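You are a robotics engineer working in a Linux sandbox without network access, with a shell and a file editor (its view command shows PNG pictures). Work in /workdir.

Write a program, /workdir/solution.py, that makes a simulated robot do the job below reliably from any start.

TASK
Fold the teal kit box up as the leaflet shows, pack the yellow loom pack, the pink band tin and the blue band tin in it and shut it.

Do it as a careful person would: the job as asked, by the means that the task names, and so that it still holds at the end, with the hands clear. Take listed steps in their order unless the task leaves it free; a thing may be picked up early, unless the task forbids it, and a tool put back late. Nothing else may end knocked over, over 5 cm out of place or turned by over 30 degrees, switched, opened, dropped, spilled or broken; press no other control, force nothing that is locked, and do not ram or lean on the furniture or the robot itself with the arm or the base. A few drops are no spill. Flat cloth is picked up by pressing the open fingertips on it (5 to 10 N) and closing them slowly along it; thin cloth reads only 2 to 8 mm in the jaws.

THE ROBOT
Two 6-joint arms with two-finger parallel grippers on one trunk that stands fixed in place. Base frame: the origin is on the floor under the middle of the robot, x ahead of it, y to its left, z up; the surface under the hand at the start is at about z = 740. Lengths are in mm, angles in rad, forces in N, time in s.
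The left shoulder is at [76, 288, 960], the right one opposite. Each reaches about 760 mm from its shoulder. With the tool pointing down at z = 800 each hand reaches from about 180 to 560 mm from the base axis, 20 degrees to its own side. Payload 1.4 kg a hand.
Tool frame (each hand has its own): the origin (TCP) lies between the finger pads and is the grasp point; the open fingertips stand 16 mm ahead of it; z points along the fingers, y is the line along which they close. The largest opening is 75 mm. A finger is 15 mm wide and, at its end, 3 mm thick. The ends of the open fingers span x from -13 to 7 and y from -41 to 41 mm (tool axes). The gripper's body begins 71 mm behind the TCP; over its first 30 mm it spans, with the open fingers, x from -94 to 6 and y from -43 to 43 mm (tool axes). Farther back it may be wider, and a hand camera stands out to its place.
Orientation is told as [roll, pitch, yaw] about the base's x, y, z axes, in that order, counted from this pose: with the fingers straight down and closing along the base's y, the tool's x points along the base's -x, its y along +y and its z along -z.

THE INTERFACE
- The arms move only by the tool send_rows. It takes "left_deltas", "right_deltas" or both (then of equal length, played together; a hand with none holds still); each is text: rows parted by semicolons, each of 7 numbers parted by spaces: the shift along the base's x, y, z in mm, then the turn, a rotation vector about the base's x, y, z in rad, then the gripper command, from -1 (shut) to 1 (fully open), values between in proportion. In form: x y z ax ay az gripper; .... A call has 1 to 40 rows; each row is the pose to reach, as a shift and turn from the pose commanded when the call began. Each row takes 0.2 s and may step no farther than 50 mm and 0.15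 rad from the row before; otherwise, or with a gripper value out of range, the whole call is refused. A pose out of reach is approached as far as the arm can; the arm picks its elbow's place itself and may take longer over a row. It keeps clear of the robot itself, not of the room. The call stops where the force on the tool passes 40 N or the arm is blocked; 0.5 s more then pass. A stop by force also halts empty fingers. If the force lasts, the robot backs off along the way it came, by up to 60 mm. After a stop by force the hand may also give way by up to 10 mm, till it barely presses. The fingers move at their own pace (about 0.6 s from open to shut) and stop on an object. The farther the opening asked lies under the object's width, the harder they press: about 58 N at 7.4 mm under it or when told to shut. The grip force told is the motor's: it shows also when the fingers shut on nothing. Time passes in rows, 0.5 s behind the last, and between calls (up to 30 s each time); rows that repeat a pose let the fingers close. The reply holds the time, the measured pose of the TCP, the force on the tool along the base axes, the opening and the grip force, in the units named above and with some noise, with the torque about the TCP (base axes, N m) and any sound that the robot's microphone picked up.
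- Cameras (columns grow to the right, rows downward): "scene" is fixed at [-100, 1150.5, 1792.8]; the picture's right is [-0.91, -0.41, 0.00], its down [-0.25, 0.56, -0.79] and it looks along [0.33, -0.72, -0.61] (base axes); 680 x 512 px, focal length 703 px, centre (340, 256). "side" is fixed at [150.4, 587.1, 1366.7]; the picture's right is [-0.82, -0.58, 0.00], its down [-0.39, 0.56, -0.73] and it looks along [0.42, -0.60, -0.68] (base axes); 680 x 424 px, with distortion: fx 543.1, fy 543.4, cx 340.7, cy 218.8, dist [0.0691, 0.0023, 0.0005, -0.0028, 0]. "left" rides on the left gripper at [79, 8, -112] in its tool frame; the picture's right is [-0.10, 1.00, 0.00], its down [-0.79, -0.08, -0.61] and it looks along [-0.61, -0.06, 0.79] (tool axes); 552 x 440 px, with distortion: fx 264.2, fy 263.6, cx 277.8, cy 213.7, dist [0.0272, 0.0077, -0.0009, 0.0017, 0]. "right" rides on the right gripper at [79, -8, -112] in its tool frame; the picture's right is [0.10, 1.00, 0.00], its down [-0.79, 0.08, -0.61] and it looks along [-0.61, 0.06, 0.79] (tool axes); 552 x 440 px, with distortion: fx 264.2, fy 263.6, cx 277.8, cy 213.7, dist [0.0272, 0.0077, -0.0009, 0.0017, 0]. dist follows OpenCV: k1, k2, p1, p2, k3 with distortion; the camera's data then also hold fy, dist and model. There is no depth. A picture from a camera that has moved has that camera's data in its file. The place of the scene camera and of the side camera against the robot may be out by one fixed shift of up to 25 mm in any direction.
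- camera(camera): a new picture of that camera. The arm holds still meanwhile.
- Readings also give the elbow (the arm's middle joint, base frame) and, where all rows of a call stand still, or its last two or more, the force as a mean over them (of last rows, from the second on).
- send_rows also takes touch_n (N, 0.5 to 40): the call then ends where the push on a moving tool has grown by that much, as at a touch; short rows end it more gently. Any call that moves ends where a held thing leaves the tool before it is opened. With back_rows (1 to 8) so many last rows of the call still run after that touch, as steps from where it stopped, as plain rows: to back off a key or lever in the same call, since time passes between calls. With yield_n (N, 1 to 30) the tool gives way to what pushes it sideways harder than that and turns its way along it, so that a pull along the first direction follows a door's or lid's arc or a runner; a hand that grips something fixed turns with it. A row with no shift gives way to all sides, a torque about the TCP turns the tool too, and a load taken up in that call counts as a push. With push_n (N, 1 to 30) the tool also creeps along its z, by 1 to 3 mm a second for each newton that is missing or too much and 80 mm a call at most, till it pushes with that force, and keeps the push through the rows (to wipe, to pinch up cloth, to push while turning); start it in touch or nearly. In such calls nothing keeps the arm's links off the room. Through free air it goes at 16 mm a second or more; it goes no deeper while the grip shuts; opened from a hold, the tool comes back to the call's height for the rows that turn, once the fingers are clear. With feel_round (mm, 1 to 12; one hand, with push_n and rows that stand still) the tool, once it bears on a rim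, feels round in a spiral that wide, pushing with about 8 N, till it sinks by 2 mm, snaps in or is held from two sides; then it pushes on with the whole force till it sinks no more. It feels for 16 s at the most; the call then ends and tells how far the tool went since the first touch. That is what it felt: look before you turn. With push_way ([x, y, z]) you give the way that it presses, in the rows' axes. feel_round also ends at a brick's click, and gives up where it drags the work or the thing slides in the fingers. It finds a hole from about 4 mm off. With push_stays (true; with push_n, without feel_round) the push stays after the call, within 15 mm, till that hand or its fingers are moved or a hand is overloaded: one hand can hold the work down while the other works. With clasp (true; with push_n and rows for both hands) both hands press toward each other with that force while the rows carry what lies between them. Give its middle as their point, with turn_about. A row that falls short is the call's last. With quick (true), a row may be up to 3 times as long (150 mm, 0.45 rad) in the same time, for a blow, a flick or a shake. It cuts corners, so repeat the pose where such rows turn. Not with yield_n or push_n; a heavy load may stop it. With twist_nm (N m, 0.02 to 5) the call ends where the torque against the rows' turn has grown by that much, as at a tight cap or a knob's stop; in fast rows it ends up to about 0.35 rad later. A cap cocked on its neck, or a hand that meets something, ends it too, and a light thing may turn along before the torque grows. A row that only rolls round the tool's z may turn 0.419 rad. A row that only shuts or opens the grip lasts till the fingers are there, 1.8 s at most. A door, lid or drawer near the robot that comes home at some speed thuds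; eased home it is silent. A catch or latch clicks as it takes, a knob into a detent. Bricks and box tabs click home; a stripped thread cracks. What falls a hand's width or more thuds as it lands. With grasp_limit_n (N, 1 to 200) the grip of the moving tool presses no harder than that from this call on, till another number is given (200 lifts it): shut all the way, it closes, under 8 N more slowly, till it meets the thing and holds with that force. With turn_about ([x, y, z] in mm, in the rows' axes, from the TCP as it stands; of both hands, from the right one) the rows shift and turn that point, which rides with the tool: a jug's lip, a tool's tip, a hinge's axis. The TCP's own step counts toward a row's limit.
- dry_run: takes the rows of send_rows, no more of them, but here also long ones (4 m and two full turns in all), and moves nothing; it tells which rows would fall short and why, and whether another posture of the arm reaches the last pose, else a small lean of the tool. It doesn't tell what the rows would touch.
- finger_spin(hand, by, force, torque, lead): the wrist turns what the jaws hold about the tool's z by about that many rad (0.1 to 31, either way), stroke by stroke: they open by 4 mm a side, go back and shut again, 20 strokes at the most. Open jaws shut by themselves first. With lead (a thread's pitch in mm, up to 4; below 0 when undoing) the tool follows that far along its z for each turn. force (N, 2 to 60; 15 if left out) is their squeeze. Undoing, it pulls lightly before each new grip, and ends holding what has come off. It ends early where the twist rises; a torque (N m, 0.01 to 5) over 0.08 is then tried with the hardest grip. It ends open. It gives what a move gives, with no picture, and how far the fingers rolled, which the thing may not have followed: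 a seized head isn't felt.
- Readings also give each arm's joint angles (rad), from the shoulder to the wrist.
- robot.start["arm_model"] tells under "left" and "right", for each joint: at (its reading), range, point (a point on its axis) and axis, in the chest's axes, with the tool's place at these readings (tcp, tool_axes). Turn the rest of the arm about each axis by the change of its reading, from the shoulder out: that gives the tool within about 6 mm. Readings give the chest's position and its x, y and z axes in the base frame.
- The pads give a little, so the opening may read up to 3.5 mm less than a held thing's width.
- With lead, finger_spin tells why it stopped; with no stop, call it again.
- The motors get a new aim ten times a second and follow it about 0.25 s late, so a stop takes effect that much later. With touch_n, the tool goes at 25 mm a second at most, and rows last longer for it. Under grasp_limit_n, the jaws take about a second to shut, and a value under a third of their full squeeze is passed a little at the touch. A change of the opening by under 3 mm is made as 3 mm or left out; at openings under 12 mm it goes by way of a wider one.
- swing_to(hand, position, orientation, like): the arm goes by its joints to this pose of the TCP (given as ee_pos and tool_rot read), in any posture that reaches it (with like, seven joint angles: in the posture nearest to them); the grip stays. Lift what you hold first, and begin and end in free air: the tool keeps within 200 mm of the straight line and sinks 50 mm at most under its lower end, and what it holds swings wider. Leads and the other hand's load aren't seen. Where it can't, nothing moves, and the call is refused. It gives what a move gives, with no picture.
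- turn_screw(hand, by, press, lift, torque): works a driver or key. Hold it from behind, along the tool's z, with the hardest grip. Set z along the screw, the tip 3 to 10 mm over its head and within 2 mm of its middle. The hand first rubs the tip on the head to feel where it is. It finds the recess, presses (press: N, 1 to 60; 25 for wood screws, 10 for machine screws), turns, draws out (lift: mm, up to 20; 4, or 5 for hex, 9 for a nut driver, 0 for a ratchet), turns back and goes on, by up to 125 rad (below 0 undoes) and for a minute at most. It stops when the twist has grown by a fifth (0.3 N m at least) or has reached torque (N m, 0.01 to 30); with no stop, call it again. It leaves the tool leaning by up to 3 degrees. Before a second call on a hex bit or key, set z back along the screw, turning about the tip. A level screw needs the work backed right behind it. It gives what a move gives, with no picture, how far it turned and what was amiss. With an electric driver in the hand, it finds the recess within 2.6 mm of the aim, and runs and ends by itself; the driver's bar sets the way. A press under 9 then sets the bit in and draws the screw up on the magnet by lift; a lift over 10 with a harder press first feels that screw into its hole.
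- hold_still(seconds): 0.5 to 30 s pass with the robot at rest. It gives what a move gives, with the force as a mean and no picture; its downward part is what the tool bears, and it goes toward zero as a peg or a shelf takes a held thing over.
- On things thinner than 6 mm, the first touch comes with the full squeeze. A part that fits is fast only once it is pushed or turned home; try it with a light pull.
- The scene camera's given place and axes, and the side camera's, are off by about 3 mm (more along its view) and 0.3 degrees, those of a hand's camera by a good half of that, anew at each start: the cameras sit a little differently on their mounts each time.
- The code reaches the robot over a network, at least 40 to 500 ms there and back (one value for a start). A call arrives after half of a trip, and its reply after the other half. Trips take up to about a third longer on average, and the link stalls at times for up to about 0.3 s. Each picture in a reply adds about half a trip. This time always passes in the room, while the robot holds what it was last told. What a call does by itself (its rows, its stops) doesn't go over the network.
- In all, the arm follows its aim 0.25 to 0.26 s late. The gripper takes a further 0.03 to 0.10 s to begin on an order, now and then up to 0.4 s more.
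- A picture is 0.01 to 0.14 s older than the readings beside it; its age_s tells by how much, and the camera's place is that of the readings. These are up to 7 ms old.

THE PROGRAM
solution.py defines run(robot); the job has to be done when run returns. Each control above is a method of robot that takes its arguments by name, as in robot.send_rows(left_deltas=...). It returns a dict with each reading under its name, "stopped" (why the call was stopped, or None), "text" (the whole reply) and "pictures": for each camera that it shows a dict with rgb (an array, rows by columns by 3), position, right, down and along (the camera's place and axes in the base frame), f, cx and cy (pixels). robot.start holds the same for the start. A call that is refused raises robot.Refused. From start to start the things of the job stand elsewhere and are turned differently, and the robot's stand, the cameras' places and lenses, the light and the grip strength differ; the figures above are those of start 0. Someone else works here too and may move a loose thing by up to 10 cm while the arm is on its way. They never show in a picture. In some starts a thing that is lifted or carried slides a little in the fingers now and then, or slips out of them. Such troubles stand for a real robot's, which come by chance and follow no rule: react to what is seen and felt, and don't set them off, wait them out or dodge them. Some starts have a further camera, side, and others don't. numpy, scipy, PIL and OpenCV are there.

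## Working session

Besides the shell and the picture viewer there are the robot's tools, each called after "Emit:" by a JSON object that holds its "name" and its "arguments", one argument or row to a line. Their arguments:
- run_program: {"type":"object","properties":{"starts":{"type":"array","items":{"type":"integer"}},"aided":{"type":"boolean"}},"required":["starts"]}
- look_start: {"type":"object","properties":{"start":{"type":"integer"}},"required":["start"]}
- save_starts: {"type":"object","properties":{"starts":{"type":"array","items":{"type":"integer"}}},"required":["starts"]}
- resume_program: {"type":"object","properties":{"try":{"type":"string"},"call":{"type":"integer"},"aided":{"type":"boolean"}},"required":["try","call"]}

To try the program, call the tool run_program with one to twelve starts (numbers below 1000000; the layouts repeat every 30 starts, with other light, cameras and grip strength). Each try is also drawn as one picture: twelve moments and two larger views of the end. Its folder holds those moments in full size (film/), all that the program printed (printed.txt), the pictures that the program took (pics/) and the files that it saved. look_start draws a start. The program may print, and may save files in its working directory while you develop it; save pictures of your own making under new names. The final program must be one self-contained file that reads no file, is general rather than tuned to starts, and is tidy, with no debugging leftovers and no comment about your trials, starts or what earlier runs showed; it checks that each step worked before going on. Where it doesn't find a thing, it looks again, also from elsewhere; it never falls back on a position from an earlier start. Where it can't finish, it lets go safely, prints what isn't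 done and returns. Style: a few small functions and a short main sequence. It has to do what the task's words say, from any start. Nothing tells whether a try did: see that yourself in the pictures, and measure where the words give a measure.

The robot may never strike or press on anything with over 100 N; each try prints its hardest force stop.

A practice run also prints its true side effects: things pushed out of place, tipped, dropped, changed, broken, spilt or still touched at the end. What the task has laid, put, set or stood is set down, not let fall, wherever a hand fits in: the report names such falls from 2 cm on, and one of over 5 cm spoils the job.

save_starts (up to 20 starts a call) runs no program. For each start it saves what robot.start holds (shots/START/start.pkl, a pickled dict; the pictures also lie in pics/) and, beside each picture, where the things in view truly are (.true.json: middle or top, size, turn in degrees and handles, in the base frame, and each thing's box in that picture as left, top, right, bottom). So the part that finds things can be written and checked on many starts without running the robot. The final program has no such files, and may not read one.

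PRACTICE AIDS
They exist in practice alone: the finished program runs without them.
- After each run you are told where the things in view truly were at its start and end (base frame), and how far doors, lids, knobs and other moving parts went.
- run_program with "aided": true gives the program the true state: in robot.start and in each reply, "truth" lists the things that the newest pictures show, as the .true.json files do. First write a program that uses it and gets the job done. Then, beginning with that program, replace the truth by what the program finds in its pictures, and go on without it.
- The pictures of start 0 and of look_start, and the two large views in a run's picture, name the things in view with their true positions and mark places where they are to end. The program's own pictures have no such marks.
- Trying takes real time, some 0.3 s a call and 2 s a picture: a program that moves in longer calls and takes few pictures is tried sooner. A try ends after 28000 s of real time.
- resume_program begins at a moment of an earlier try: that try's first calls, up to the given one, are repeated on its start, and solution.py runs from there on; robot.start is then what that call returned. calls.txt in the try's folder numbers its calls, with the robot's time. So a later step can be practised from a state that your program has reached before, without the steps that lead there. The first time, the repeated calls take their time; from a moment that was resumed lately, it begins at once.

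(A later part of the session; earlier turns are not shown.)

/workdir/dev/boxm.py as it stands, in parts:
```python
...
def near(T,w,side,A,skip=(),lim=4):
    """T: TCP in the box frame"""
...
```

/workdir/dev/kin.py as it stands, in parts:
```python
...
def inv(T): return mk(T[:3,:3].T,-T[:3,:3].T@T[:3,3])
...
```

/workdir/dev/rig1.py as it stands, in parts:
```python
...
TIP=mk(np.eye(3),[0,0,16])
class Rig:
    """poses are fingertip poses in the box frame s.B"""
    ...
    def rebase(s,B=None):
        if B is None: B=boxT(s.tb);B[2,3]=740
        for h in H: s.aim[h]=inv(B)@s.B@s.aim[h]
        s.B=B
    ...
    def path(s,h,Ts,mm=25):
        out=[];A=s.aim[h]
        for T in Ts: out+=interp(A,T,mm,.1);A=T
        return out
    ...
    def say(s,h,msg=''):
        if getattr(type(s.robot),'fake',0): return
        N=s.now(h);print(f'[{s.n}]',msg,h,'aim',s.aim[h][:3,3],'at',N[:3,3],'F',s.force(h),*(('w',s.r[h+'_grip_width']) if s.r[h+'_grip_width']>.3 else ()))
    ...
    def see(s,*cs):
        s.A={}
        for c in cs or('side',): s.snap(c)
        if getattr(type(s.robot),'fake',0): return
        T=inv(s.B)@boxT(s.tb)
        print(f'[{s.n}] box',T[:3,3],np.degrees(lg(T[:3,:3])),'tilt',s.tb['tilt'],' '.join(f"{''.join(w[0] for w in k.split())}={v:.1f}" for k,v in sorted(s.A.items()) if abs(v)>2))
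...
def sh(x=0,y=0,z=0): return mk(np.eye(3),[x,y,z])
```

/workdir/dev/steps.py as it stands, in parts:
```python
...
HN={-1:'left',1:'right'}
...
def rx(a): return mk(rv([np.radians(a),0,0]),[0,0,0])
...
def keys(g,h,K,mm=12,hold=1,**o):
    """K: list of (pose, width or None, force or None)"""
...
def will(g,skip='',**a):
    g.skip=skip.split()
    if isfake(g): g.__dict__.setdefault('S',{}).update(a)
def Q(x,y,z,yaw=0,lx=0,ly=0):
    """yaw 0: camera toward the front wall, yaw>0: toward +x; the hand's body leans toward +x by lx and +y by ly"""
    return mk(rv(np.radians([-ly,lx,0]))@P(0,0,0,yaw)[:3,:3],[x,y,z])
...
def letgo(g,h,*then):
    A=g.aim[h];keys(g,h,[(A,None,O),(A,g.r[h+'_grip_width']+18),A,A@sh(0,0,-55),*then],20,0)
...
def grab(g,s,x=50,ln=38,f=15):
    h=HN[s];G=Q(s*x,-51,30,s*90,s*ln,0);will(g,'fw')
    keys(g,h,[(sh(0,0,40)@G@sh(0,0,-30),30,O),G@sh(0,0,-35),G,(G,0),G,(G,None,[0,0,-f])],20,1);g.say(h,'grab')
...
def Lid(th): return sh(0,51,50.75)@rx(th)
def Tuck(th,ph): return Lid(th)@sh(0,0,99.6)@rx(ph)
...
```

Emit:
{"name": "resume_program", "arguments": {
  "try": "061_start19",
  "call": 361,
  "aided": true
}}

```text
start 19: the program ran to its end; ended at 712 s after 54 calls; force stops 0; side effects: kit box lid is still touched; kit box flap is still touched; kit box right inner is still touched; picture: runs/063_start19/film.png
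truly, at the start (base frame, mm): teal kit box middle [334.0, 22.0, 741.0], turned -115.0 degrees; yellow loom pack middle [396.0, -427.0, 758.0], turned 152.0 degrees; teal kit box inside top [338.0, 20.0, 742.0], turned -115.0 degrees; pink band tin middle [467.0, -295.0, 757.0], turned 152.0 degrees; blue band tin middle [431.0, -361.0, 757.0], turned 152.0 degrees; teal kit box front wall middle [266.0, 53.0, 741.0], turned to 0.0 degrees (shut 90.0, open 0.0); teal kit box right front ear middle [223.0, -43.0, 741.0], turned to -0.0 degrees (shut 90.0, open 0.0); teal kit box right outer wall middle [288.0, -79.0, 741.0], turned to -0.0 degrees (shut 90.0, open 0.0); teal kit box right wall top middle [277.0, -104.0, 741.0], turned to -0.0 degrees (shut 90.0, open 0.0); teal kit box right inner wall middle [265.0, -128.0, 741.0], turned to -0.0 degrees (shut 90.0, open 0.0); teal kit box right back ear middle [358.0, -105.0, 741.0], turned to 0.0 degrees (shut 90.0, open 0.0); teal kit box back wall middle [403.0, -10.0, 741.0], turned to -0.0 degrees (shut 90.0, open 0.0); teal kit box left front ear middle [311.0, 149.0, 741.0], turned to -0.0 degrees (shut 90.0, open 0.0); teal kit box left outer wall middle [381.0, 123.0, 741.0], turned to -0.0 degrees (shut 90.0, open 0.0); party goods board middle [431.0, -361.0, 744.0], turned 152.0 degrees; teal kit box left wall top middle [392.0, 148.0, 741.0], turned to -0.0 degrees (shut 90.0, open 0.0)
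truly, at the end (base frame, mm): teal kit box middle [282.0, 72.0, 764.0], turned -75.0 degrees; yellow loom pack middle [398.0, -427.0, 758.0], turned 152.0 degrees; teal kit box inside top [286.0, 73.0, 763.0], turned -75.0 degrees; pink band tin middle [465.0, -304.0, 757.0], turned 144.0 degrees; blue band tin middle [463.0, -349.0, 757.0], turned 153.0 degrees; teal kit box right lid wing middle [343.0, 9.0, 832.0], turned to 90.4 degrees (shut 90.0, open 0.0); teal kit box right wall top middle [326.0, -3.0, 809.0], turned to 88.0 degrees (shut 90.0, open 0.0); teal kit box right back ear middle [340.0, 1.0, 772.0], turned to 89.4 degrees (shut 90.0, open 0.0); teal kit box right inner wall middle [315.0, -3.0, 787.0], turned to 91.1 degrees (shut 90.0, open 0.0); teal kit box right outer wall middle [316.0, -8.0, 786.0], turned to 89.5 degrees (shut 90.0, open 0.0); teal kit box lid middle [341.0, 88.0, 834.0], turned to 39.4 degrees (shut 90.0, open 0.0); teal kit box back wall middle [338.0, 87.0, 763.0], turned to 88.1 degrees (shut 90.0, open 0.0); teal kit box tuck flap middle [313.0, 80.0, 873.0], turned to 105.3 degrees (shut 90.0, open 0.0); teal kit box front wall middle [249.0, 63.0, 809.0], turned to 90.4 degrees (shut 90.0, open 0.0); teal kit box left lid wing middle [303.0, 158.0, 832.0], turned to 91.5 degrees (shut 90.0, open 0.0); teal kit box left wall top middle [282.0, 159.0, 808.0], turned to 91.2 degrees (shut 90.0, open 0.0)
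truly, parts that move: teal kit box front wall turns from 90 (shut) to 0 (open) degrees: 0 at the start, 0 to 90.4 on the way, 90.4 at the end; teal kit box right front ear turns from 90 (shut) to 0 (open) degrees: -0 at the start, -0 to 89.4 on the way, 89.4 at the end; teal kit box right outer wall turns from 90 (shut) to 0 (open) degrees: -0 at the start, -0 to 89.5 on the way, 89.5 at the end; teal kit box right wall top turns from 90 (shut) to 0 (open) degrees: -0 at the start, -0 to 88 on the way, 88 at the end; teal kit box right inner wall turns from 90 (shut) to 0 (open) degrees: -0 at the start, -0 to 91.1 on the way, 91.1 at the end; teal kit box right back ear turns from 90 (shut) to 0 (open) degrees: 0 at the start, 0 to 89.4 on the way, 89.4 at the end; teal kit box back wall turns from 90 (shut) to 0 (open) degrees: -0 at the start, -0 to 90.9 on the way, 88.1 at the end; teal kit box left front ear turns from 90 (shut) to 0 (open) degrees: -0 at the start, -0 to 89.4 on the way, 89.4 at the end
  0.    9.5] at [-39.7  -6.2   0.5] F [ 0.4 -0.1  1.5]
[384] box [-0.4  2.2  1. ] [ 0.  0. -1.] tilt 0 bw=89.3 fw=90.0 lbe=89.4 lfe=89.4 liw=87.9 llw=91.5 low=89.5 lwt=91.2 l=-43.4 rwt=88.0 tf=70.2
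[388]  right aim [382.8  -9.   16. ] at [383.3  -7.9  17.8] F [-0.2  0.1  1. ] w 66.0
[389] 0.0 right aim [382.8  -9.   16. ] at [383.7  -8.5  15.5] F [-0.4 -0.1  2.1]
[1.5, 0.5, -2.12]
[394]  right aim [43.   0.   9.5] at [45.9 -4.8  5.7] F [-0.2 -0.2  0.6]
[396] box [-0.4  2.2  1. ] [ 0.  0. -1.] tilt 0 bw=89.3 fw=90.0 llw=91.5 lwt=91.2 l=-43.4 rbe=89.4 riw=91.1 rlw=95.6 row=89.4 rwt=88.0 tf=70.2
[398] box [-0.4  2.2  1. ] [ 0.  0. -1.] tilt 0 lfe=89.4 liw=87.9 llw=91.5 low=89.5 lwt=91.2 rbe=89.4 riw=91.1 rlw=95.6 row=89.4 rwt=88.0 tf=70.2
[399] grab left aim [-45. -51.  30.] at [-46.9 -49.3  28.8] F [ -0.3  -1.6 -12.9] w 1.5
[401] box [-0.4  2.2  1. ] [0. 0. 1.] tilt 0 bw=89.3 fw=90.0 lfe=89.4 liw=87.9 llw=91.5 low=89.4 lwt=91.2 l=-43.2 rbe=89.4 rlw=95.5 tf=70.2
[402]  right aim [ 32.   23.1 123.6] at [ 31.2  23.5 123.5] F [ 0.  -0.7 -0.1] w 75.0
[403] box [-0.4  2.2  1. ] [0. 0. 1.] tilt 0 bw=90.9 fw=90.0 lfe=89.4 liw=87.9 llw=91.5 low=89.5 lwt=91.2 rlw=95.5 rwt=88.0 tf=70.2
[405] box [ -7.3 -15.6   1. ] [ 0.  0. -6.] tilt 0 bw=90.9 fw=90.0 llw=91.5 lwt=91.2 l=-12.7 rbe=89.4 riw=91.1 rlw=95.5 row=89.5 rwt=88.0 tf=70.2
[406]  right aim [ 32.  -13.3 102.3] at [ 30.3  -9.8 106.7] F [-0.2 -0.3 -1.2] w 75.0
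[407] box [-27.8 -69.1   1. ] [  0.   0. -18.] tilt 0 bw=90.9 llw=91.5 low=89.5 lwt=91.2 l=-29.0 rbe=89.4 riw=91.1 rlw=93.7 row=89.5 rwt=88.0 tf=70.2
[408]  right aim [ 32.  -38.7  83. ] at [ 28.8 -31.8  90.7] F [-0.9 -0.1 -2.3] w 75.0
[409] box [ -21.1 -102.     1. ] [  0.   0. -10.] tilt 0 bw=90.8 fw=90.0 llw=91.5 lwt=91.2 l=-27.5 rbe=89.4 riw=91.1 rlw=90.5 row=89.5 rwt=88.0 tf=75.1
[410]  right aim [ 32.  -22.4  86. ] at [ 25.6 -14.   97.6] F [-0.8  0.6 -2.9] w 27.0
[411] box [-15.1 -91.2  23. ] [0. 0. 0.] tilt 26 bw=90.3 fw=90.0 llw=91.5 lwt=91.2 l=24.7 rbe=89.4 riw=91.1 rlw=90.4 row=89.5 rwt=88.0 tf=69.6
[412]  right aim [ 32.  -32.2  67.1] at [ 22.4 -20.1  83. ] F [-0.7  0.7 -3.7] w 27.3
[413] box [-14.9 -78.8  39. ] [0. 0. 0.] tilt 49 bw=90.3 fw=90.0 llw=91.5 lwt=91.2 l=59.7 rbe=89.4 riw=91.1 rlw=90.4 row=89.5 rwt=88.0 tf=59.0
[414]  right aim [ 32.  -45.4  45.1] at [ 26.7 -35.5  60.5] F [-2.5  2.9 -6.4] w 60.3
[415] box [-16.1 -90.9  24. ] [0. 0. 0.] tilt 27 bw=88.1 fw=90.4 llw=91.5 lwt=91.2 l=39.4 rbe=89.4 riw=91.1 rlw=90.4 row=89.5 rwt=88.0 tf=105.3
```

```bash
cd /workdir; cat >> dev/steps.py <<'EOF'
def shut(g,s,x=32):
    h=HN[s];will(g,'l tf');R=Q(0,0,0,s*90,s*22,0)
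    def t(th,ph,w=32,lam=20,r=27): return (sh(*(Tuck(th,ph)@[s*x,1,r,1])[:3])@rx(lam)@sh(0,w/2+1.5)@R,w)
    def v(th,ph,r=25):
        a=(180-ph)/2;w=2*r*np.sin(np.radians(a))+3*np.cos(np.radians(a));return (Lid(th)@sh(s*x,0,99.6)@rx(-a)@sh(0,0,-r*np.cos(np.radians(a)))@R,w)
    A=t(-58,70)[0]
    keys(g,h,[(sh(s*70,0,0)@A@sh(0,0,-65),32,O),A@sh(0,0,-65),A],25,0);g.see(h)
    keys(g,h,[t(-44,72),t(-30,78),t(-15,83),t(0,88),t(10,95)],12);g.say(h);g.see('scene')
    keys(g,h,[t(18,105),t(23,120),t(25,135,26,18,30)],8);g.say(h);g.see('scene')
    keys(g,h,[v(25,170)],8,2);g.say(h);g.see('scene')
    letgo(g,HN[-s],Q(-s*200,-30,130,-s*60,-s*20,-10));g.see('scene')
    keys(g,h,[v(35,170),v(48,150),v(58,125)],10);g.say(h);g.see('scene')
    keys(g,h,[v(66,115),v(74,105)],8);g.say(h);g.see('scene')
EOF
cat > solution.py <<'EOF'
import sys;sys.path.insert(0,'/workdir/dev')
from steps import *
def run(robot):
    g=Rig(robot,(63,398));h='left';r='right';g.rebase()
    will(g,'fw',fw=90,bw=90,lbe=90,rbe=90,lfe=90,rfe=90,low=90,lwt=90,liw=90,row=90,rwt=90,riw=90)
    grab(g,-1,42,48);shut(g,1)
EOF
sed -i 's/G=Q(s\*x,-51,30,s\*90/G=Q(s*x,-51,33,s*90/' dev/steps.py; python3 dev/fake.py 19 63 398 2>&1 | tail -12
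python3 - <<'EOF'
import sys;sys.path.insert(0,'/workdir/dev')
from steps import *
import boxm
for ln,x in((38,45),(48,42),(52,40)):
  G=Q(-x,-51,33,-90,-ln,0)
  for th,ph in((0,88),(10,95),(18,105),(25,135),(10,70),(25,70),(38,70)):
    print(ln,th,ph,boxm.near(G@inv(TIP),1.5,1,dict(fw=90,bw=90,lbe=90,lfe=90,low=90,lwt=90,liw=90,l=th,tf=ph,llw=90,rlw=90),['fw'],8))
EOF
```

```text
   @408 l/fw/f1:-1 l/fw/f-1:-1
   @412 r/fw/f1:-0
ok 413 calls 24 s
38 0 88 {}
38 10 95 {('tf', 'palm'): np.float64(-1.6633415824298083), ('llw', 'palm'): np.float64(3.5119374095744718)}
38 18 105 {('tf', 'palm'): np.float64(-1.1686925350809645), ('llw', 'palm'): np.float64(-0.5343141968631926)}
38 25 135 {('tf', 'palm'): np.float64(6.580657117507599), ('llw', 'f1'): np.float64(6.587409194389721), ('llw', 'palm'): np.float64(-1.0320265049510482)}
38 10 70 {('tf', 'palm'): np.float64(-3.5586689317780156), ('llw', 'palm'): np.float64(3.5119374095744718)}
38 25 70 {('tf', 'f1'): np.float64(5.210158460096281), ('tf', 'palm'): np.float64(-12.79934925613675), ('llw', 'f1'): np.float64(6.587409194389721), ('llw', 'palm'): np.float64(-1.0320265049510482)}
38 38 70 {('l', 'palm'): np.float64(-3.069882942435555), ('tf', 'f1'): np.float64(-7.881165513003424), ('tf', 'f-1'): np.float64(-0.6944564722867597), ('tf', 'palm'): np.float64(-5.438878264843453), ('llw', 'f1'): np.float64(-1.1687171186713918), ('llw', 'palm'): np.float64(-3.1698656415709934)}
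48 0 88 {('lwt', 'f1'): np.float64(6.155272995771767), ('lwt', 'f-1'): np.float64(6.155272995771767), ('liw', 'f1'): np.float64(6.155272995771753), ('liw', 'f-1'): np.float64(6.155272995771753)}
48 10 95 {('tf', 'palm'): np.float64(0.7560283669770058), ('llw', 'palm'): np.float64(3.5119374095744718), ('lwt', 'f1'): np.float64(6.155272995771767), ('lwt', 'f-1'): np.float64(6.155272995771767), ('liw', 'f1'): np.float64(6.155272995771753), ('liw', 'f-1'): np.float64(6.155272995771753)}
48 18 105 {('tf', 'palm'): np.float64(1.905877929960866), ('llw', 'palm'): np.float64(1.6738532669845654), ('lwt', 'f1'): np.float64(6.155272995771767), ('lwt', 'f-1'): np.float64(6.155272995771767), ('liw', 'f1'): np.float64(6.155272995771753), ('liw', 'f-1'): np.float64(6.155272995771753)}
48 25 135 {('tf', 'palm'): np.float64(7.637810287786948), ('llw', 'f1'): np.float64(6.587409194389721), ('llw', 'palm'): np.float64(1.4570304064944253), ('lwt', 'f1'): np.float64(6.155272995771767), ('lwt', 'f-1'): np.float64(6.155272995771767), ('liw', 'f1'): np.float64(6.155272995771753), ('liw', 'f-1'): np.float64(6.155272995771753)}
48 10 70 {('tf', 'palm'): np.float64(-3.5586689317780156), ('llw', 'palm'): np.float64(3.5119374095744718), ('lwt', 'f1'): np.float64(6.155272995771767), ('lwt', 'f-1'): np.float64(6.155272995771767), ('liw', 'f1'): np.float64(6.155272995771753), ('liw', 'f-1'): np.float64(6.155272995771753)}
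48 25 70 {('tf', 'palm'): np.float64(-6.870002938141113), ('llw', 'f1'): np.float64(6.587409194389721), ('llw', 'palm'): np.float64(1.4570304064944253), ('lwt', 'f1'): np.float64(6.155272995771767), ('lwt', 'f-1'): np.float64(6.155272995771767), ('liw', 'f1'): np.float64(6.155272995771753), ('liw', 'f-1'): np.float64(6.155272995771753)}
48 38 70 {('l', 'palm'): np.float64(-3.069882942435555), ('tf', 'f1'): np.float64(-0.5989846094979754), ('tf', 'f-1'): np.float64(2.0319055410926694), ('tf', 'palm'): np.float64(-0.4387115196569624), ('llw', 'f1'): np.float64(-1.0860207478066766), ('llw', 'palm'): np.float64(-0.7712383132319047), ('lwt', 'f1'): np.float64(6.155272995771767), ('lwt', 'f-1'): np.float64(6.155272995771767), ('liw', 'f1'): np.float64(6.155272995771753), ('liw', 'f-1'): np.float64(6.155272995771753)}
52 0 88 {('lfe', 'f1'): np.float64(7.024166060131094), ('lfe', 'f-1'): np.float64(7.024166060131094), ('low', 'f1'): np.float64(7.398538545863275), ('low', 'f-1'): np.float64(7.398538545863275), ('lwt', 'f1'): np.float64(4.504929611832679), ('lwt', 'f-1'): np.float64(4.504929611832679), ('liw', 'f1'): np.float64(4.504929611832694), ('liw', 'f-1'): np.float64(4.504929611832694)}
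52 10 95 {('tf', 'palm'): np.float64(1.448275209150836), ('lfe', 'f1'): np.float64(7.024166060131094), ('lfe', 'f-1'): np.float64(7.024166060131094), ('llw', 'palm'): np.float64(3.5119374095744718), ('low', 'f1'): np.float64(7.398538545863275), ('low', 'f-1'): np.float64(7.398538545863275), ('lwt', 'f1'): np.float64(4.504929611832679), ('lwt', 'f-1'): np.float64(4.504929611832679), ('liw', 'f1'): np.float64(4.504929611832694), ('liw', 'f-1'): np.float64(4.504929611832694)}
52 18 105 {('tf', 'palm'): np.float64(2.6053250206734333), ('lfe', 'f1'): np.float64(7.024166060131094), ('lfe', 'f-1'): np.float64(7.024166060131094), ('llw', 'palm'): np.float64(2.4856408588217533), ('low', 'f1'): np.float64(7.398538545863275), ('low', 'f-1'): np.float64(7.398538545863275), ('lwt', 'f1'): np.float64(4.504929611832679), ('lwt', 'f-1'): np.float64(4.504929611832679), ('liw', 'f1'): np.float64(4.504929611832694), ('liw', 'f-1'): np.float64(4.504929611832694)}
52 25 135 {('lfe', 'f1'): np.float64(7.024166060131094), ('lfe', 'f-1'): np.float64(7.024166060131094), ('llw', 'f1'): np.float64(6.685463562591565), ('llw', 'palm'): np.float64(2.2386825990764976), ('low', 'f1'): np.float64(7.398538545863275), ('low', 'f-1'): np.float64(7.398538545863275), ('lwt', 'f1'): np.float64(4.504929611832679), ('lwt', 'f-1'): np.float64(4.504929611832679), ('liw', 'f1'): np.float64(4.504929611832694), ('liw', 'f-1'): np.float64(4.504929611832694)}
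52 10 70 {('tf', 'palm'): np.float64(-2.147111152460525), ('lfe', 'f1'): np.float64(7.024166060131094), ('lfe', 'f-1'): np.float64(7.024166060131094), ('llw', 'palm'): np.float64(3.5119374095744718), ('low', 'f1'): np.float64(7.398538545863275), ('low', 'f-1'): np.float64(7.398538545863275), ('lwt', 'f1'): np.float64(4.504929611832679), ('lwt', 'f-1'): np.float64(4.504929611832679), ('liw', 'f1'): np.float64(4.504929611832694), ('liw', 'f-1'): np.float64(4.504929611832694)}
52 25 70 {('tf', 'palm'): np.float64(-4.266098202620981), ('lfe', 'f1'): np.float64(7.024166060131094), ('lfe', 'f-1'): np.float64(7.024166060131094), ('llw', 'f1'): np.float64(6.685463562591565), ('llw', 'palm'): np.float64(2.2386825990764976), ('low', 'f1'): np.float64(7.398538545863275), ('low', 'f-1'): np.float64(7.398538545863275), ('lwt', 'f1'): np.float64(4.504929611832679), ('lwt', 'f-1'): np.float64(4.504929611832679), ('liw', 'f1'): np.float64(4.504929611832694), ('liw', 'f-1'): np.float64(4.504929611832694)}
52 38 70 {('l', 'palm'): np.float64(-2.3127183897451147), ('tf', 'f1'): np.float64(3.711595286519298), ('tf', 'f-1'): np.float64(5.119128732745878), ('tf', 'palm'): np.float64(1.784937529009838), ('lfe', 'f1'): np.float64(7.024166060131094), ('lfe', 'f-1'): np.float64(7.024166060131094), ('llw', 'f1'): np.float64(-1.123104625624224), ('llw', 'palm'): np.float64(-0.3236121508793417), ('low', 'f1'): np.float64(7.398538545863275), ('low', 'f-1'): np.float64(7.398538545863275), ('lwt', 'f1'): np.float64(4.504929611832679), ('lwt', 'f-1'): np.float64(4.504929611832679), ('liw', 'f1'): np.float64(4.504929611832694), ('liw', 'f-1'): np.float64(4.504929611832694)}
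```

```bash
cd /workdir; ls; ls runs | tail -5; cat solution.py; wc -l dev/*.py
```

```text
dev
pics
runs
shots
solution.py
start0
059_start19
060_start19
061_start19
062_start19
063_start19
import sys;sys.path.insert(0,'/workdir/dev')
from steps import *
def run(robot):
    g=Rig(robot,(63,398));h='left';r='right';g.rebase()
    will(g,'fw',fw=90,bw=90,lbe=90,rbe=90,lfe=90,rfe=90,low=90,lwt=90,liw=90,row=90,rwt=90,riw=90)
    grab(g,-1,42,48);shut(g,1)
   33 dev/body.py
   47 dev/boxm.py
   28 dev/cal.py
   41 dev/fake.py
   49 dev/flat.py
   38 dev/kin.py
   49 dev/outline.py
   23 dev/reach.py
   37 dev/refine.py
   30 dev/rig0.py
  129 dev/rig1.py
   18 dev/show.py
  161 dev/steps.py
  393 dev/steps_old.py
   32 dev/util.py
 1108 total
```

```bash
cd /workdir; cat dev/steps.py
```

```text
from rig1 import *
HN={-1:'left',1:'right'}
O=[0,0,0]
def rx(a): return mk(rv([np.radians(a),0,0]),[0,0,0])
def ry(a): return mk(rv([0,np.radians(a),0]),[0,0,0])
def rz(a): return mk(rv([0,0,np.radians(a)]),[0,0,0])
def park(s): return P(s*230,-20,170,s*30,10,s*15)
def lean(s,x,y,z,pitch=38,yaw=85): return P(x,y,z,s*yaw,pitch,0)
def grip(w): return w/37.5-1
def isfake(g): return getattr(type(g.robot),'fake',0)
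def setup(g):
    g.play({HN[s]:g.path(HN[s],[P(s*260,0,190,s*20,0,0)],40) for s in HN})
    for s in HN:
        g.calibrate(HN[s],[P(s*40,40,130,0,10,0),P(s*90,20,100,s*60,25,0),P(s*60,-10,80,s*10,10,s*35)]);g.go(HN[s],park(s),mm=40)
def low(T,w=0): return -min((T[:3,:3]@[x,y,0])[2] for x in(-5,6) for y in(-3-w/2,3+w/2))
def keys(g,h,K,mm=12,hold=1,**o):
    """K: list of (pose, width or None, force or None)"""
    Ts=[];W=[];F=[];A=g.aim[h];w=(g.g[h]+1)*37.5;f=g.F[h]
    for k in K:
        T,w2,f2=(list(k)+[None,None])[:3] if isinstance(k,tuple) else (k,None,None)
        w2=w if w2 is None else w2;f2=f if f2 is None else np.array(f2,float)
        n=max(len(interp(A,T,mm,.1)),int(abs(w2-w)/13)+1,int(np.linalg.norm(f2-f)/2.6)+1);d=lg(T[:3,:3]@A[:3,:3].T)
        for j in range(1,n+1):
            Ts.append(mk(rv(d*j/n)@A[:3,:3],A[:3,3]+(T[:3,3]-A[:3,3])*j/n));W.append(grip(w+(w2-w)*j/n));F.append(f+(f2-f)*j/n)
        A,w,f=T,w2,f2
    return g.play({h:Ts+[Ts[-1]]*hold},grips={h:W},forces={h:F},**o)
def will(g,skip='',**a):
    g.skip=skip.split()
    if isfake(g): g.__dict__.setdefault('S',{}).update(a)
def Q(x,y,z,yaw=0,lx=0,ly=0):
    """yaw 0: camera toward the front wall, yaw>0: toward +x; the hand's body leans toward +x by lx and +y by ly"""
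    return mk(rv(np.radians([-ly,lx,0]))@P(0,0,0,yaw)[:3,:3],[x,y,z])
def chain(a,b,r):
    e=lambda t:np.array([np.cos(np.radians(t)),np.sin(np.radians(t))]);return np.array([85.7,.75])+50*e(a)+4.7*e(a+b/2)+r*e(a+b)
def hold2(g,s,x,y,w,yaw,lx,ly=0,f=20):
    h=HN[s];c=lambda z:Q(x,y,z,s*yaw,s*lx,ly);z=1.5+low(c(0),w);will(g,'floor row riw rwt low liw lwt')
    keys(g,h,[(c(z+60)@sh(0,0,-30),w,O),c(z+10)],25,0);keys(g,h,[(c(z),None,[0,0,-3]),(c(z),None,[0,0,-f])],4);g.say(h,'hold')
def unhold(g,s):
    h=HN[s];will(g,'floor row riw rwt low liw lwt');keys(g,h,[(g.aim[h],None,O),g.shifted(h,[0,0,60])@sh(0,0,-40)],30,0)
def letgo(g,h,*then):
    A=g.aim[h];keys(g,h,[(A,None,O),(A,g.r[h+'_grip_width']+18),A,A@sh(0,0,-55),*then],20,0)
def front(g,s=-1,w=36,x=-10):
    h=HN[s];c=lambda y,z,r:sh(x,y,z)@rx(r)@lean(s,0,0,0,20,90)@sh(0,-s*w/2)
    keys(g,h,[(c(-112,70,15),w,O)],30,0);keys(g,h,[c(-108,6,18)],20,0)
    e=lambda t,o=13:c(-51-50*np.cos(np.radians(t))+o*.3,50*np.sin(np.radians(t))-o*.95,18)
    a=lambda t,r,l:c(-51-r*np.cos(np.radians(t)),r*np.sin(np.radians(t))+1,l)
    keys(g,h,[(e(24),None,[0,1,0]),(e(35),None,[0,1.5,0]),e(48),e(60),e(72),(a(90,38,15),None,[0,2,0])],7);g.say(h);g.see(h)
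    keys(g,h,[(a(110,38,12),None,[0,2.5,-1]),(a(130,38,8),None,[0,2.5,-2.5])],7);g.say(h);g.see(h)
    keys(g,h,[(a(145,38,8),None,[0,2.5,-6])],7);g.say(h);g.see(h)
    keys(g,h,[(a(154,38,8),None,[0,2.5,-10])],7);g.say(h);g.see(h)
    keys(g,h,[(a(140,38,8),None,[0,1,-2]),(a(120,38,8),None,O),a(100,38,10),a(75,38,15),c(-66,80,15)],10);g.see(h,'scene')
def ear(g,s,t,flat=True,wmin=6,ln=45):
    h=HN[s];n='lr'[s>0]+'fb'[t>0]+'e';will(g,n+' '+n[1]+'w')
    p=lambda x,y,w=0,z=22:(Q(s*x,t*(y+w/2),z,-s*90,s*ln,0),w)
    if flat: keys(g,h,[p(170,95,0,60),p(114,95),p(116,55),p(114,36),p(108,26)],12,0)
    else: keys(g,h,[p(150,26,45,50)],20,0)
    keys(g,h,[p(106,26,45),p(61,26,45)],10);g.see(h)
    keys(g,h,[p(61,51.5-wmin,wmin)],6,2);g.say(h,'ear');g.see(h)
    keys(g,h,[p(61,26,45),p(110,26,45),p(150,26,45,50)],12);g.see(h);will(g,**{n:88})
def roll(g,s,o,pitch=35):
    h=HN[s];A=g.aim[o];I=lambda x,z,r,w=0,f=0,fz=0,y=0:(sh(s*x,y,z)@ry(s*r)@P(0,0,0,0,pitch,0)@sh(0,-s*w/2),w,[-s*f,0,fz])
    J=lambda x,z,r,w=0,f=0,fz=0,y=0:(sh(s*x,y,z)@ry(s*r)@P(0,0,0,0,pitch,0)@sh(0,s*w/2),w,[-s*f,0,fz])
    will(g,'low lwt liw row rwt riw fw lfe rfe')
    keys(g,h,[I(215,60,35),I(205,8,45)],25,0)
    keys(g,o,[(A,None,O),sh(-s*85,0,6)@ry(-s*5)@sh(s*85)@A],8);g.see(h)
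    keys(g,h,[I(178,7,45)],10,0)
    keys(g,o,[A,(A,None,[0,0,-15])],8);g.see(h)
    c=lambda a,b,r=30:chain(a,b,r)
    keys(g,h,[I(165,25,45),I(*c(30,18),45,0,.5,.5),I(*c(50,28),42,0,1),I(*c(70,35),35,0,1.3)],12);g.say(h);g.see(h)
    keys(g,h,[I(*c(88,45),30,20,1.5,-.5),I(*c(91,70),30,42,1,-1.5),I(53,50,30,42,.5,-2),I(55,35,20,36,0,-2),I(64,24,8,24,0,-1.5)],10);g.say(h);g.see(h)
    keys(g,h,[J(87,22,-3,17,0,0),J(87,22,4,12,0,.5),J(86.5,22,12,0,0,.5)],6,2);g.say(h);g.see(h)
    keys(g,h,[J(84,22,0,0,0,-2)],6,2);g.say(h);g.see(h)
    letgo(g,o,Q(-s*200,-10,110,0,-s*15,-15))
    keys(g,h,[J(84,22,-15,0,0,-4)],6,2);g.say(h);g.see(h)
    keys(g,h,[J(92,22,-15,24,0,0),J(94,22,0,24)],6,2);g.say(h);g.see(h)
def slide(g,s,D):
    h=HN[s];keys(g,h,[(g.aim[h],None,O),sh(0,0,3)@g.aim[h],sh(0,0,3)@D@g.aim[h],D@g.aim[h],(D@g.aim[h],None,[0,0,-15])],10,2);g.say(h,'slide');g.see(h);g.rebase(g.B@D if isfake(g) else None)
def crease(g,s,c,u,n,R,name,wmin=0,depth=22,out=True):
    """c on the hinge, u toward the flap's edge, n the way it folds"""
    h=HN[s];c,u,n=map(np.array,(c,u,n));will(g,name)
    p=lambda a,b,w=0,back=0:(mk(R,c+a*u+(b-w/2)*n)@sh(0,0,-back),w)
    keys(g,h,[p(45,-30,0,50),p(28,-25),p(30,-4),p(28,15),p(23,25)],12,0);g.see(h)
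    keys(g,h,[p(21,25,45),p(-depth,25,45)],10);g.see(h)
    keys(g,h,[p(-depth,wmin-.5,wmin)],6,2);g.say(h,name);g.see(h)
    if out: keys(g,h,[p(-depth,25,45),p(25,25,45),p(35,25,45,50)],12);g.see(h)
    return p
def wing(g,s,top=150,pitch=30,z=115):
    h=HN[s];n='lr'[s>0]+'lw';will(g,n)
    p=lambda a:sh(s*77.2,51,z)@rz(-s*a)@P(s*26,0,0,s*90,pitch,0)
    keys(g,h,[(p(0)@sh(0,0,-70),45,O),p(0),(p(0),0)],20,2);g.say(h);g.see(h)
    keys(g,h,[p(a) for a in np.linspace(0,90,5)[1:]],12);g.say(h);g.see(h)
    keys(g,h,[p(a) for a in np.linspace(90,top,4)[1:]],12);g.say(h);g.see(h)
    keys(g,h,[p(a) for a in np.linspace(top,82,4)[1:]]+[(p(82),30),p(82)@sh(0,0,-60)],12);g.see(h);will(g,**{n:80})
def press(g,s,f=16):
    h=HN[s];p=lambda z:Q(s*83,0,z+1,s*90,s*38,0);will(g,'row rwt riw low lwt liw')
    keys(g,h,[(p(110),25,O),p(58)],20,0);keys(g,h,[(p(53),None,[0,0,-3]),(p(53),None,[0,0,-f])],4);g.say(h)
def unpress(g,s):
    h=HN[s];keys(g,h,[(g.aim[h],None,O),g.shifted(h,[0,0,25]),Q(s*180,-10,170,s*90,s*30,0)],20,0)
def grab(g,s,x=50,ln=38,f=15):
    h=HN[s];G=Q(s*x,-51,33,s*90,s*ln,0);will(g,'fw')
    keys(g,h,[(sh(0,0,40)@G@sh(0,0,-30),30,O),G@sh(0,0,-35),G,(G,0),G,(G,None,[0,0,-f])],20,1);g.say(h,'grab')
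def vee(g,s,wmin=5):
    h=HN[s];n='lr'[s>0]+'lw';will(g,n+' l');R=Q(0,0,0,s*90,s*45,0)[:3,:3]
    p=lambda a,b,w=0,back=0:(mk(R,[s*(77.2+a),51-(b-w/2),105])@sh(0,0,-back),w)
    keys(g,h,[p(50,25,45,20),p(25,25,45),p(-22,25,45)],12);g.see(h)
    keys(g,h,[p(-22,wmin-.5,wmin)],6,2);g.say(h,n);g.see(h)
    keys(g,h,[p(-22,25,45),p(25,25,45),p(50,25,45,20)],12);g.see(h);will(g,**{n:90})
def Lid(th): return sh(0,51,50.75)@rx(th)
def Tuck(th,ph): return Lid(th)@sh(0,0,99.6)@rx(ph)
def tuck(g,s,x=42,beta=90,alpha=50):
    h=HN[s];will(g,'tf');p=lambda th,ph:Tuck(th,ph)@Q(s*x,0,24,s*90,s*20,0)
    keys(g,h,[(sh(s*110,0,0)@p(0,28),70,O),p(0,28),(p(0,28),0)],20,2);g.say(h);g.see(h)
    keys(g,h,[p(-beta*t,28+(beta+alpha-28)*t) for t in np.linspace(0,1,8)[1:]],12);g.say(h);g.see('scene')
    keys(g,h,[p(-beta+(beta-45)*t,(beta+alpha)*(1-t)+72*t) for t in np.linspace(0,1,4)[1:]]+[(p(-45,72),30),p(-45,72)@sh(0,0,-50)],12);g.see('scene',h);will(g,tf=72,l=-45)
def pack(g,c,yaw,w,G,x,y,turn):
    h='right';will(g,'');A=inv(g.B)@sh(c[0],c[1],748)@rz(yaw)@sh(0,0,8)@G;B=sh(x,y,1.5+8)@rz(turn)@G;up=sh(0,0,90)
    keys(g,h,[(up@A,w+24,O),sh(0,0,25)@A],30,0);g.settle(h);keys(g,h,[A],8);g.say(h);keys(g,h,[(A,0)],hold=5,grasp_limit_n=10);g.say(h,g.r[h+'_finger_force'])
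    keys(g,h,[up@A],20,3);print(g.r.get(h+'_mean force'));keys(g,h,[up@B,sh(0,0,45)@B],30);g.settle(h);keys(g,h,[sh(0,0,8)@B,(B,None,[0,0,-2])],8);g.say(h)
    keys(g,h,[(B,w+9,O),B,B,up@B],15,0,grasp_limit_n=200);g.off[h]=np.zeros(3);g.see(h)
def corner(g,s,th,w,lam=25,x=15,d=24):
    R=rx(lam)@Q(0,0,0,s*90,s*15,0)
    c=(Lid(th)@[s*x,1,99.6,1])[:3];t=c-d*rx(max(th,lam))[:3,2]
    return (sh(*t)@sh(*(rx(lam)[:3,1]*-w/2))@R,w)
def shut(g,s):
    h=HN[s];will(g,'l tf');c=lambda *a,**k:corner(g,s,*a,**k)
    keys(g,h,[(sh(s*110,0,0)@c(-54,75)[0]@sh(0,0,-85),75,O),c(-54,75)[0]@sh(0,0,-85),c(-54,75)],25,0);g.see(h)
    keys(g,h,[c(t,75) for t in range(-40,21,10)],12);g.say(h);g.see('scene')
    keys(g,h,[c(t,75) for t in range(30,51,10)],12);g.say(h);g.see('scene')
    keys(g,h,[c(55,50),c(57,27)],8);g.say(h);g.see('scene')
    keys(g,h,[c(65,27),c(73,29)],8);g.say(h);g.see('scene')
    keys(g,h,[c(75,50),c(80,60,d=30),c(85,60,d=30)],8);g.say(h);g.see('scene')
    keys(g,h,[(c(90,60,d=30)[0],None,[0,0,-3])],8);g.say(h);g.see('scene')
    keys(g,h,[(c(90,60,d=30)[0],None,[0,0,-12])],8);g.say(h);g.see('scene')
    keys(g,h,[(g.aim[h],None,O),sh(0,0,30)@g.aim[h],sh(s*120,0,90)@g.aim[h]],15);g.see('scene')
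def corner(g,s,th,w,lam=25,x=32,d=26,gap=0):
    R=rx(lam)@Q(0,0,0,s*90,s*22,0)
    c=(Lid(th)@[s*x,1,99.6,1])[:3];t=c-d*rx(max(th,lam))[:3,2]
    return (sh(*t)@sh(*(rx(lam)[:3,1]*(gap-w/2)))@R,w)
def shut(g,s):
    h=HN[s];will(g,'l tf');c=lambda *a,**k:corner(g,s,*a,**k);A=c(-44,75,d=15,gap=14)[0]
    keys(g,h,[(sh(s*70,0,0)@A@sh(0,0,-85),75,O),A@sh(0,0,-85),A],25,0);g.see(h)
    keys(g,h,[c(t,75,d=12) for t in range(-40,1,10)],12);g.say(h);g.see('scene')
    letgo(g,HN[-s],Q(-s*200,-30,130,-s*60,-s*20,-10));g.see('scene')
    keys(g,h,[c(t,75,d=12+t*.55) for t in range(5,26,5)],12);g.say(h);g.see('scene')
    keys(g,h,[c(t,75) for t in range(30,51,10)],12);g.say(h);g.see('scene')
    keys(g,h,[c(55,50),c(57,27)],8);g.say(h);g.see('scene')
    keys(g,h,[c(65,27),c(73,29)],8);g.say(h);g.see('scene')
    keys(g,h,[c(75,50),c(80,60,d=30),c(85,60,d=30)],8);g.say(h);g.see('scene')
def shut(g,s,x=32):
    h=HN[s];will(g,'l tf');R=Q(0,0,0,s*90,s*22,0)
    def t(th,ph,w=32,lam=20,r=27): return (sh(*(Tuck(th,ph)@[s*x,1,r,1])[:3])@rx(lam)@sh(0,w/2+1.5)@R,w)
    def v(th,ph,r=25):
        a=(180-ph)/2;w=2*r*np.sin(np.radians(a))+3*np.cos(np.radians(a));return (Lid(th)@sh(s*x,0,99.6)@rx(-a)@sh(0,0,-r*np.cos(np.radians(a)))@R,w)
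    A=t(-58,70)[0]
    keys(g,h,[(sh(s*70,0,0)@A@sh(0,0,-65),32,O),A@sh(0,0,-65),A],25,0);g.see(h)
    keys(g,h,[t(-44,72),t(-30,78),t(-15,83),t(0,88),t(10,95)],12);g.say(h);g.see('scene')
    keys(g,h,[t(18,105),t(23,120),t(25,135,26,18,30)],8);g.say(h);g.see('scene')
    keys(g,h,[v(25,170)],8,2);g.say(h);g.see('scene')
    letgo(g,HN[-s],Q(-s*200,-30,130,-s*60,-s*20,-10));g.see('scene')
    keys(g,h,[v(35,170),v(48,150),v(58,125)],10);g.say(h);g.see('scene')
    keys(g,h,[v(66,115),v(74,105)],8);g.say(h);g.see('scene')
```

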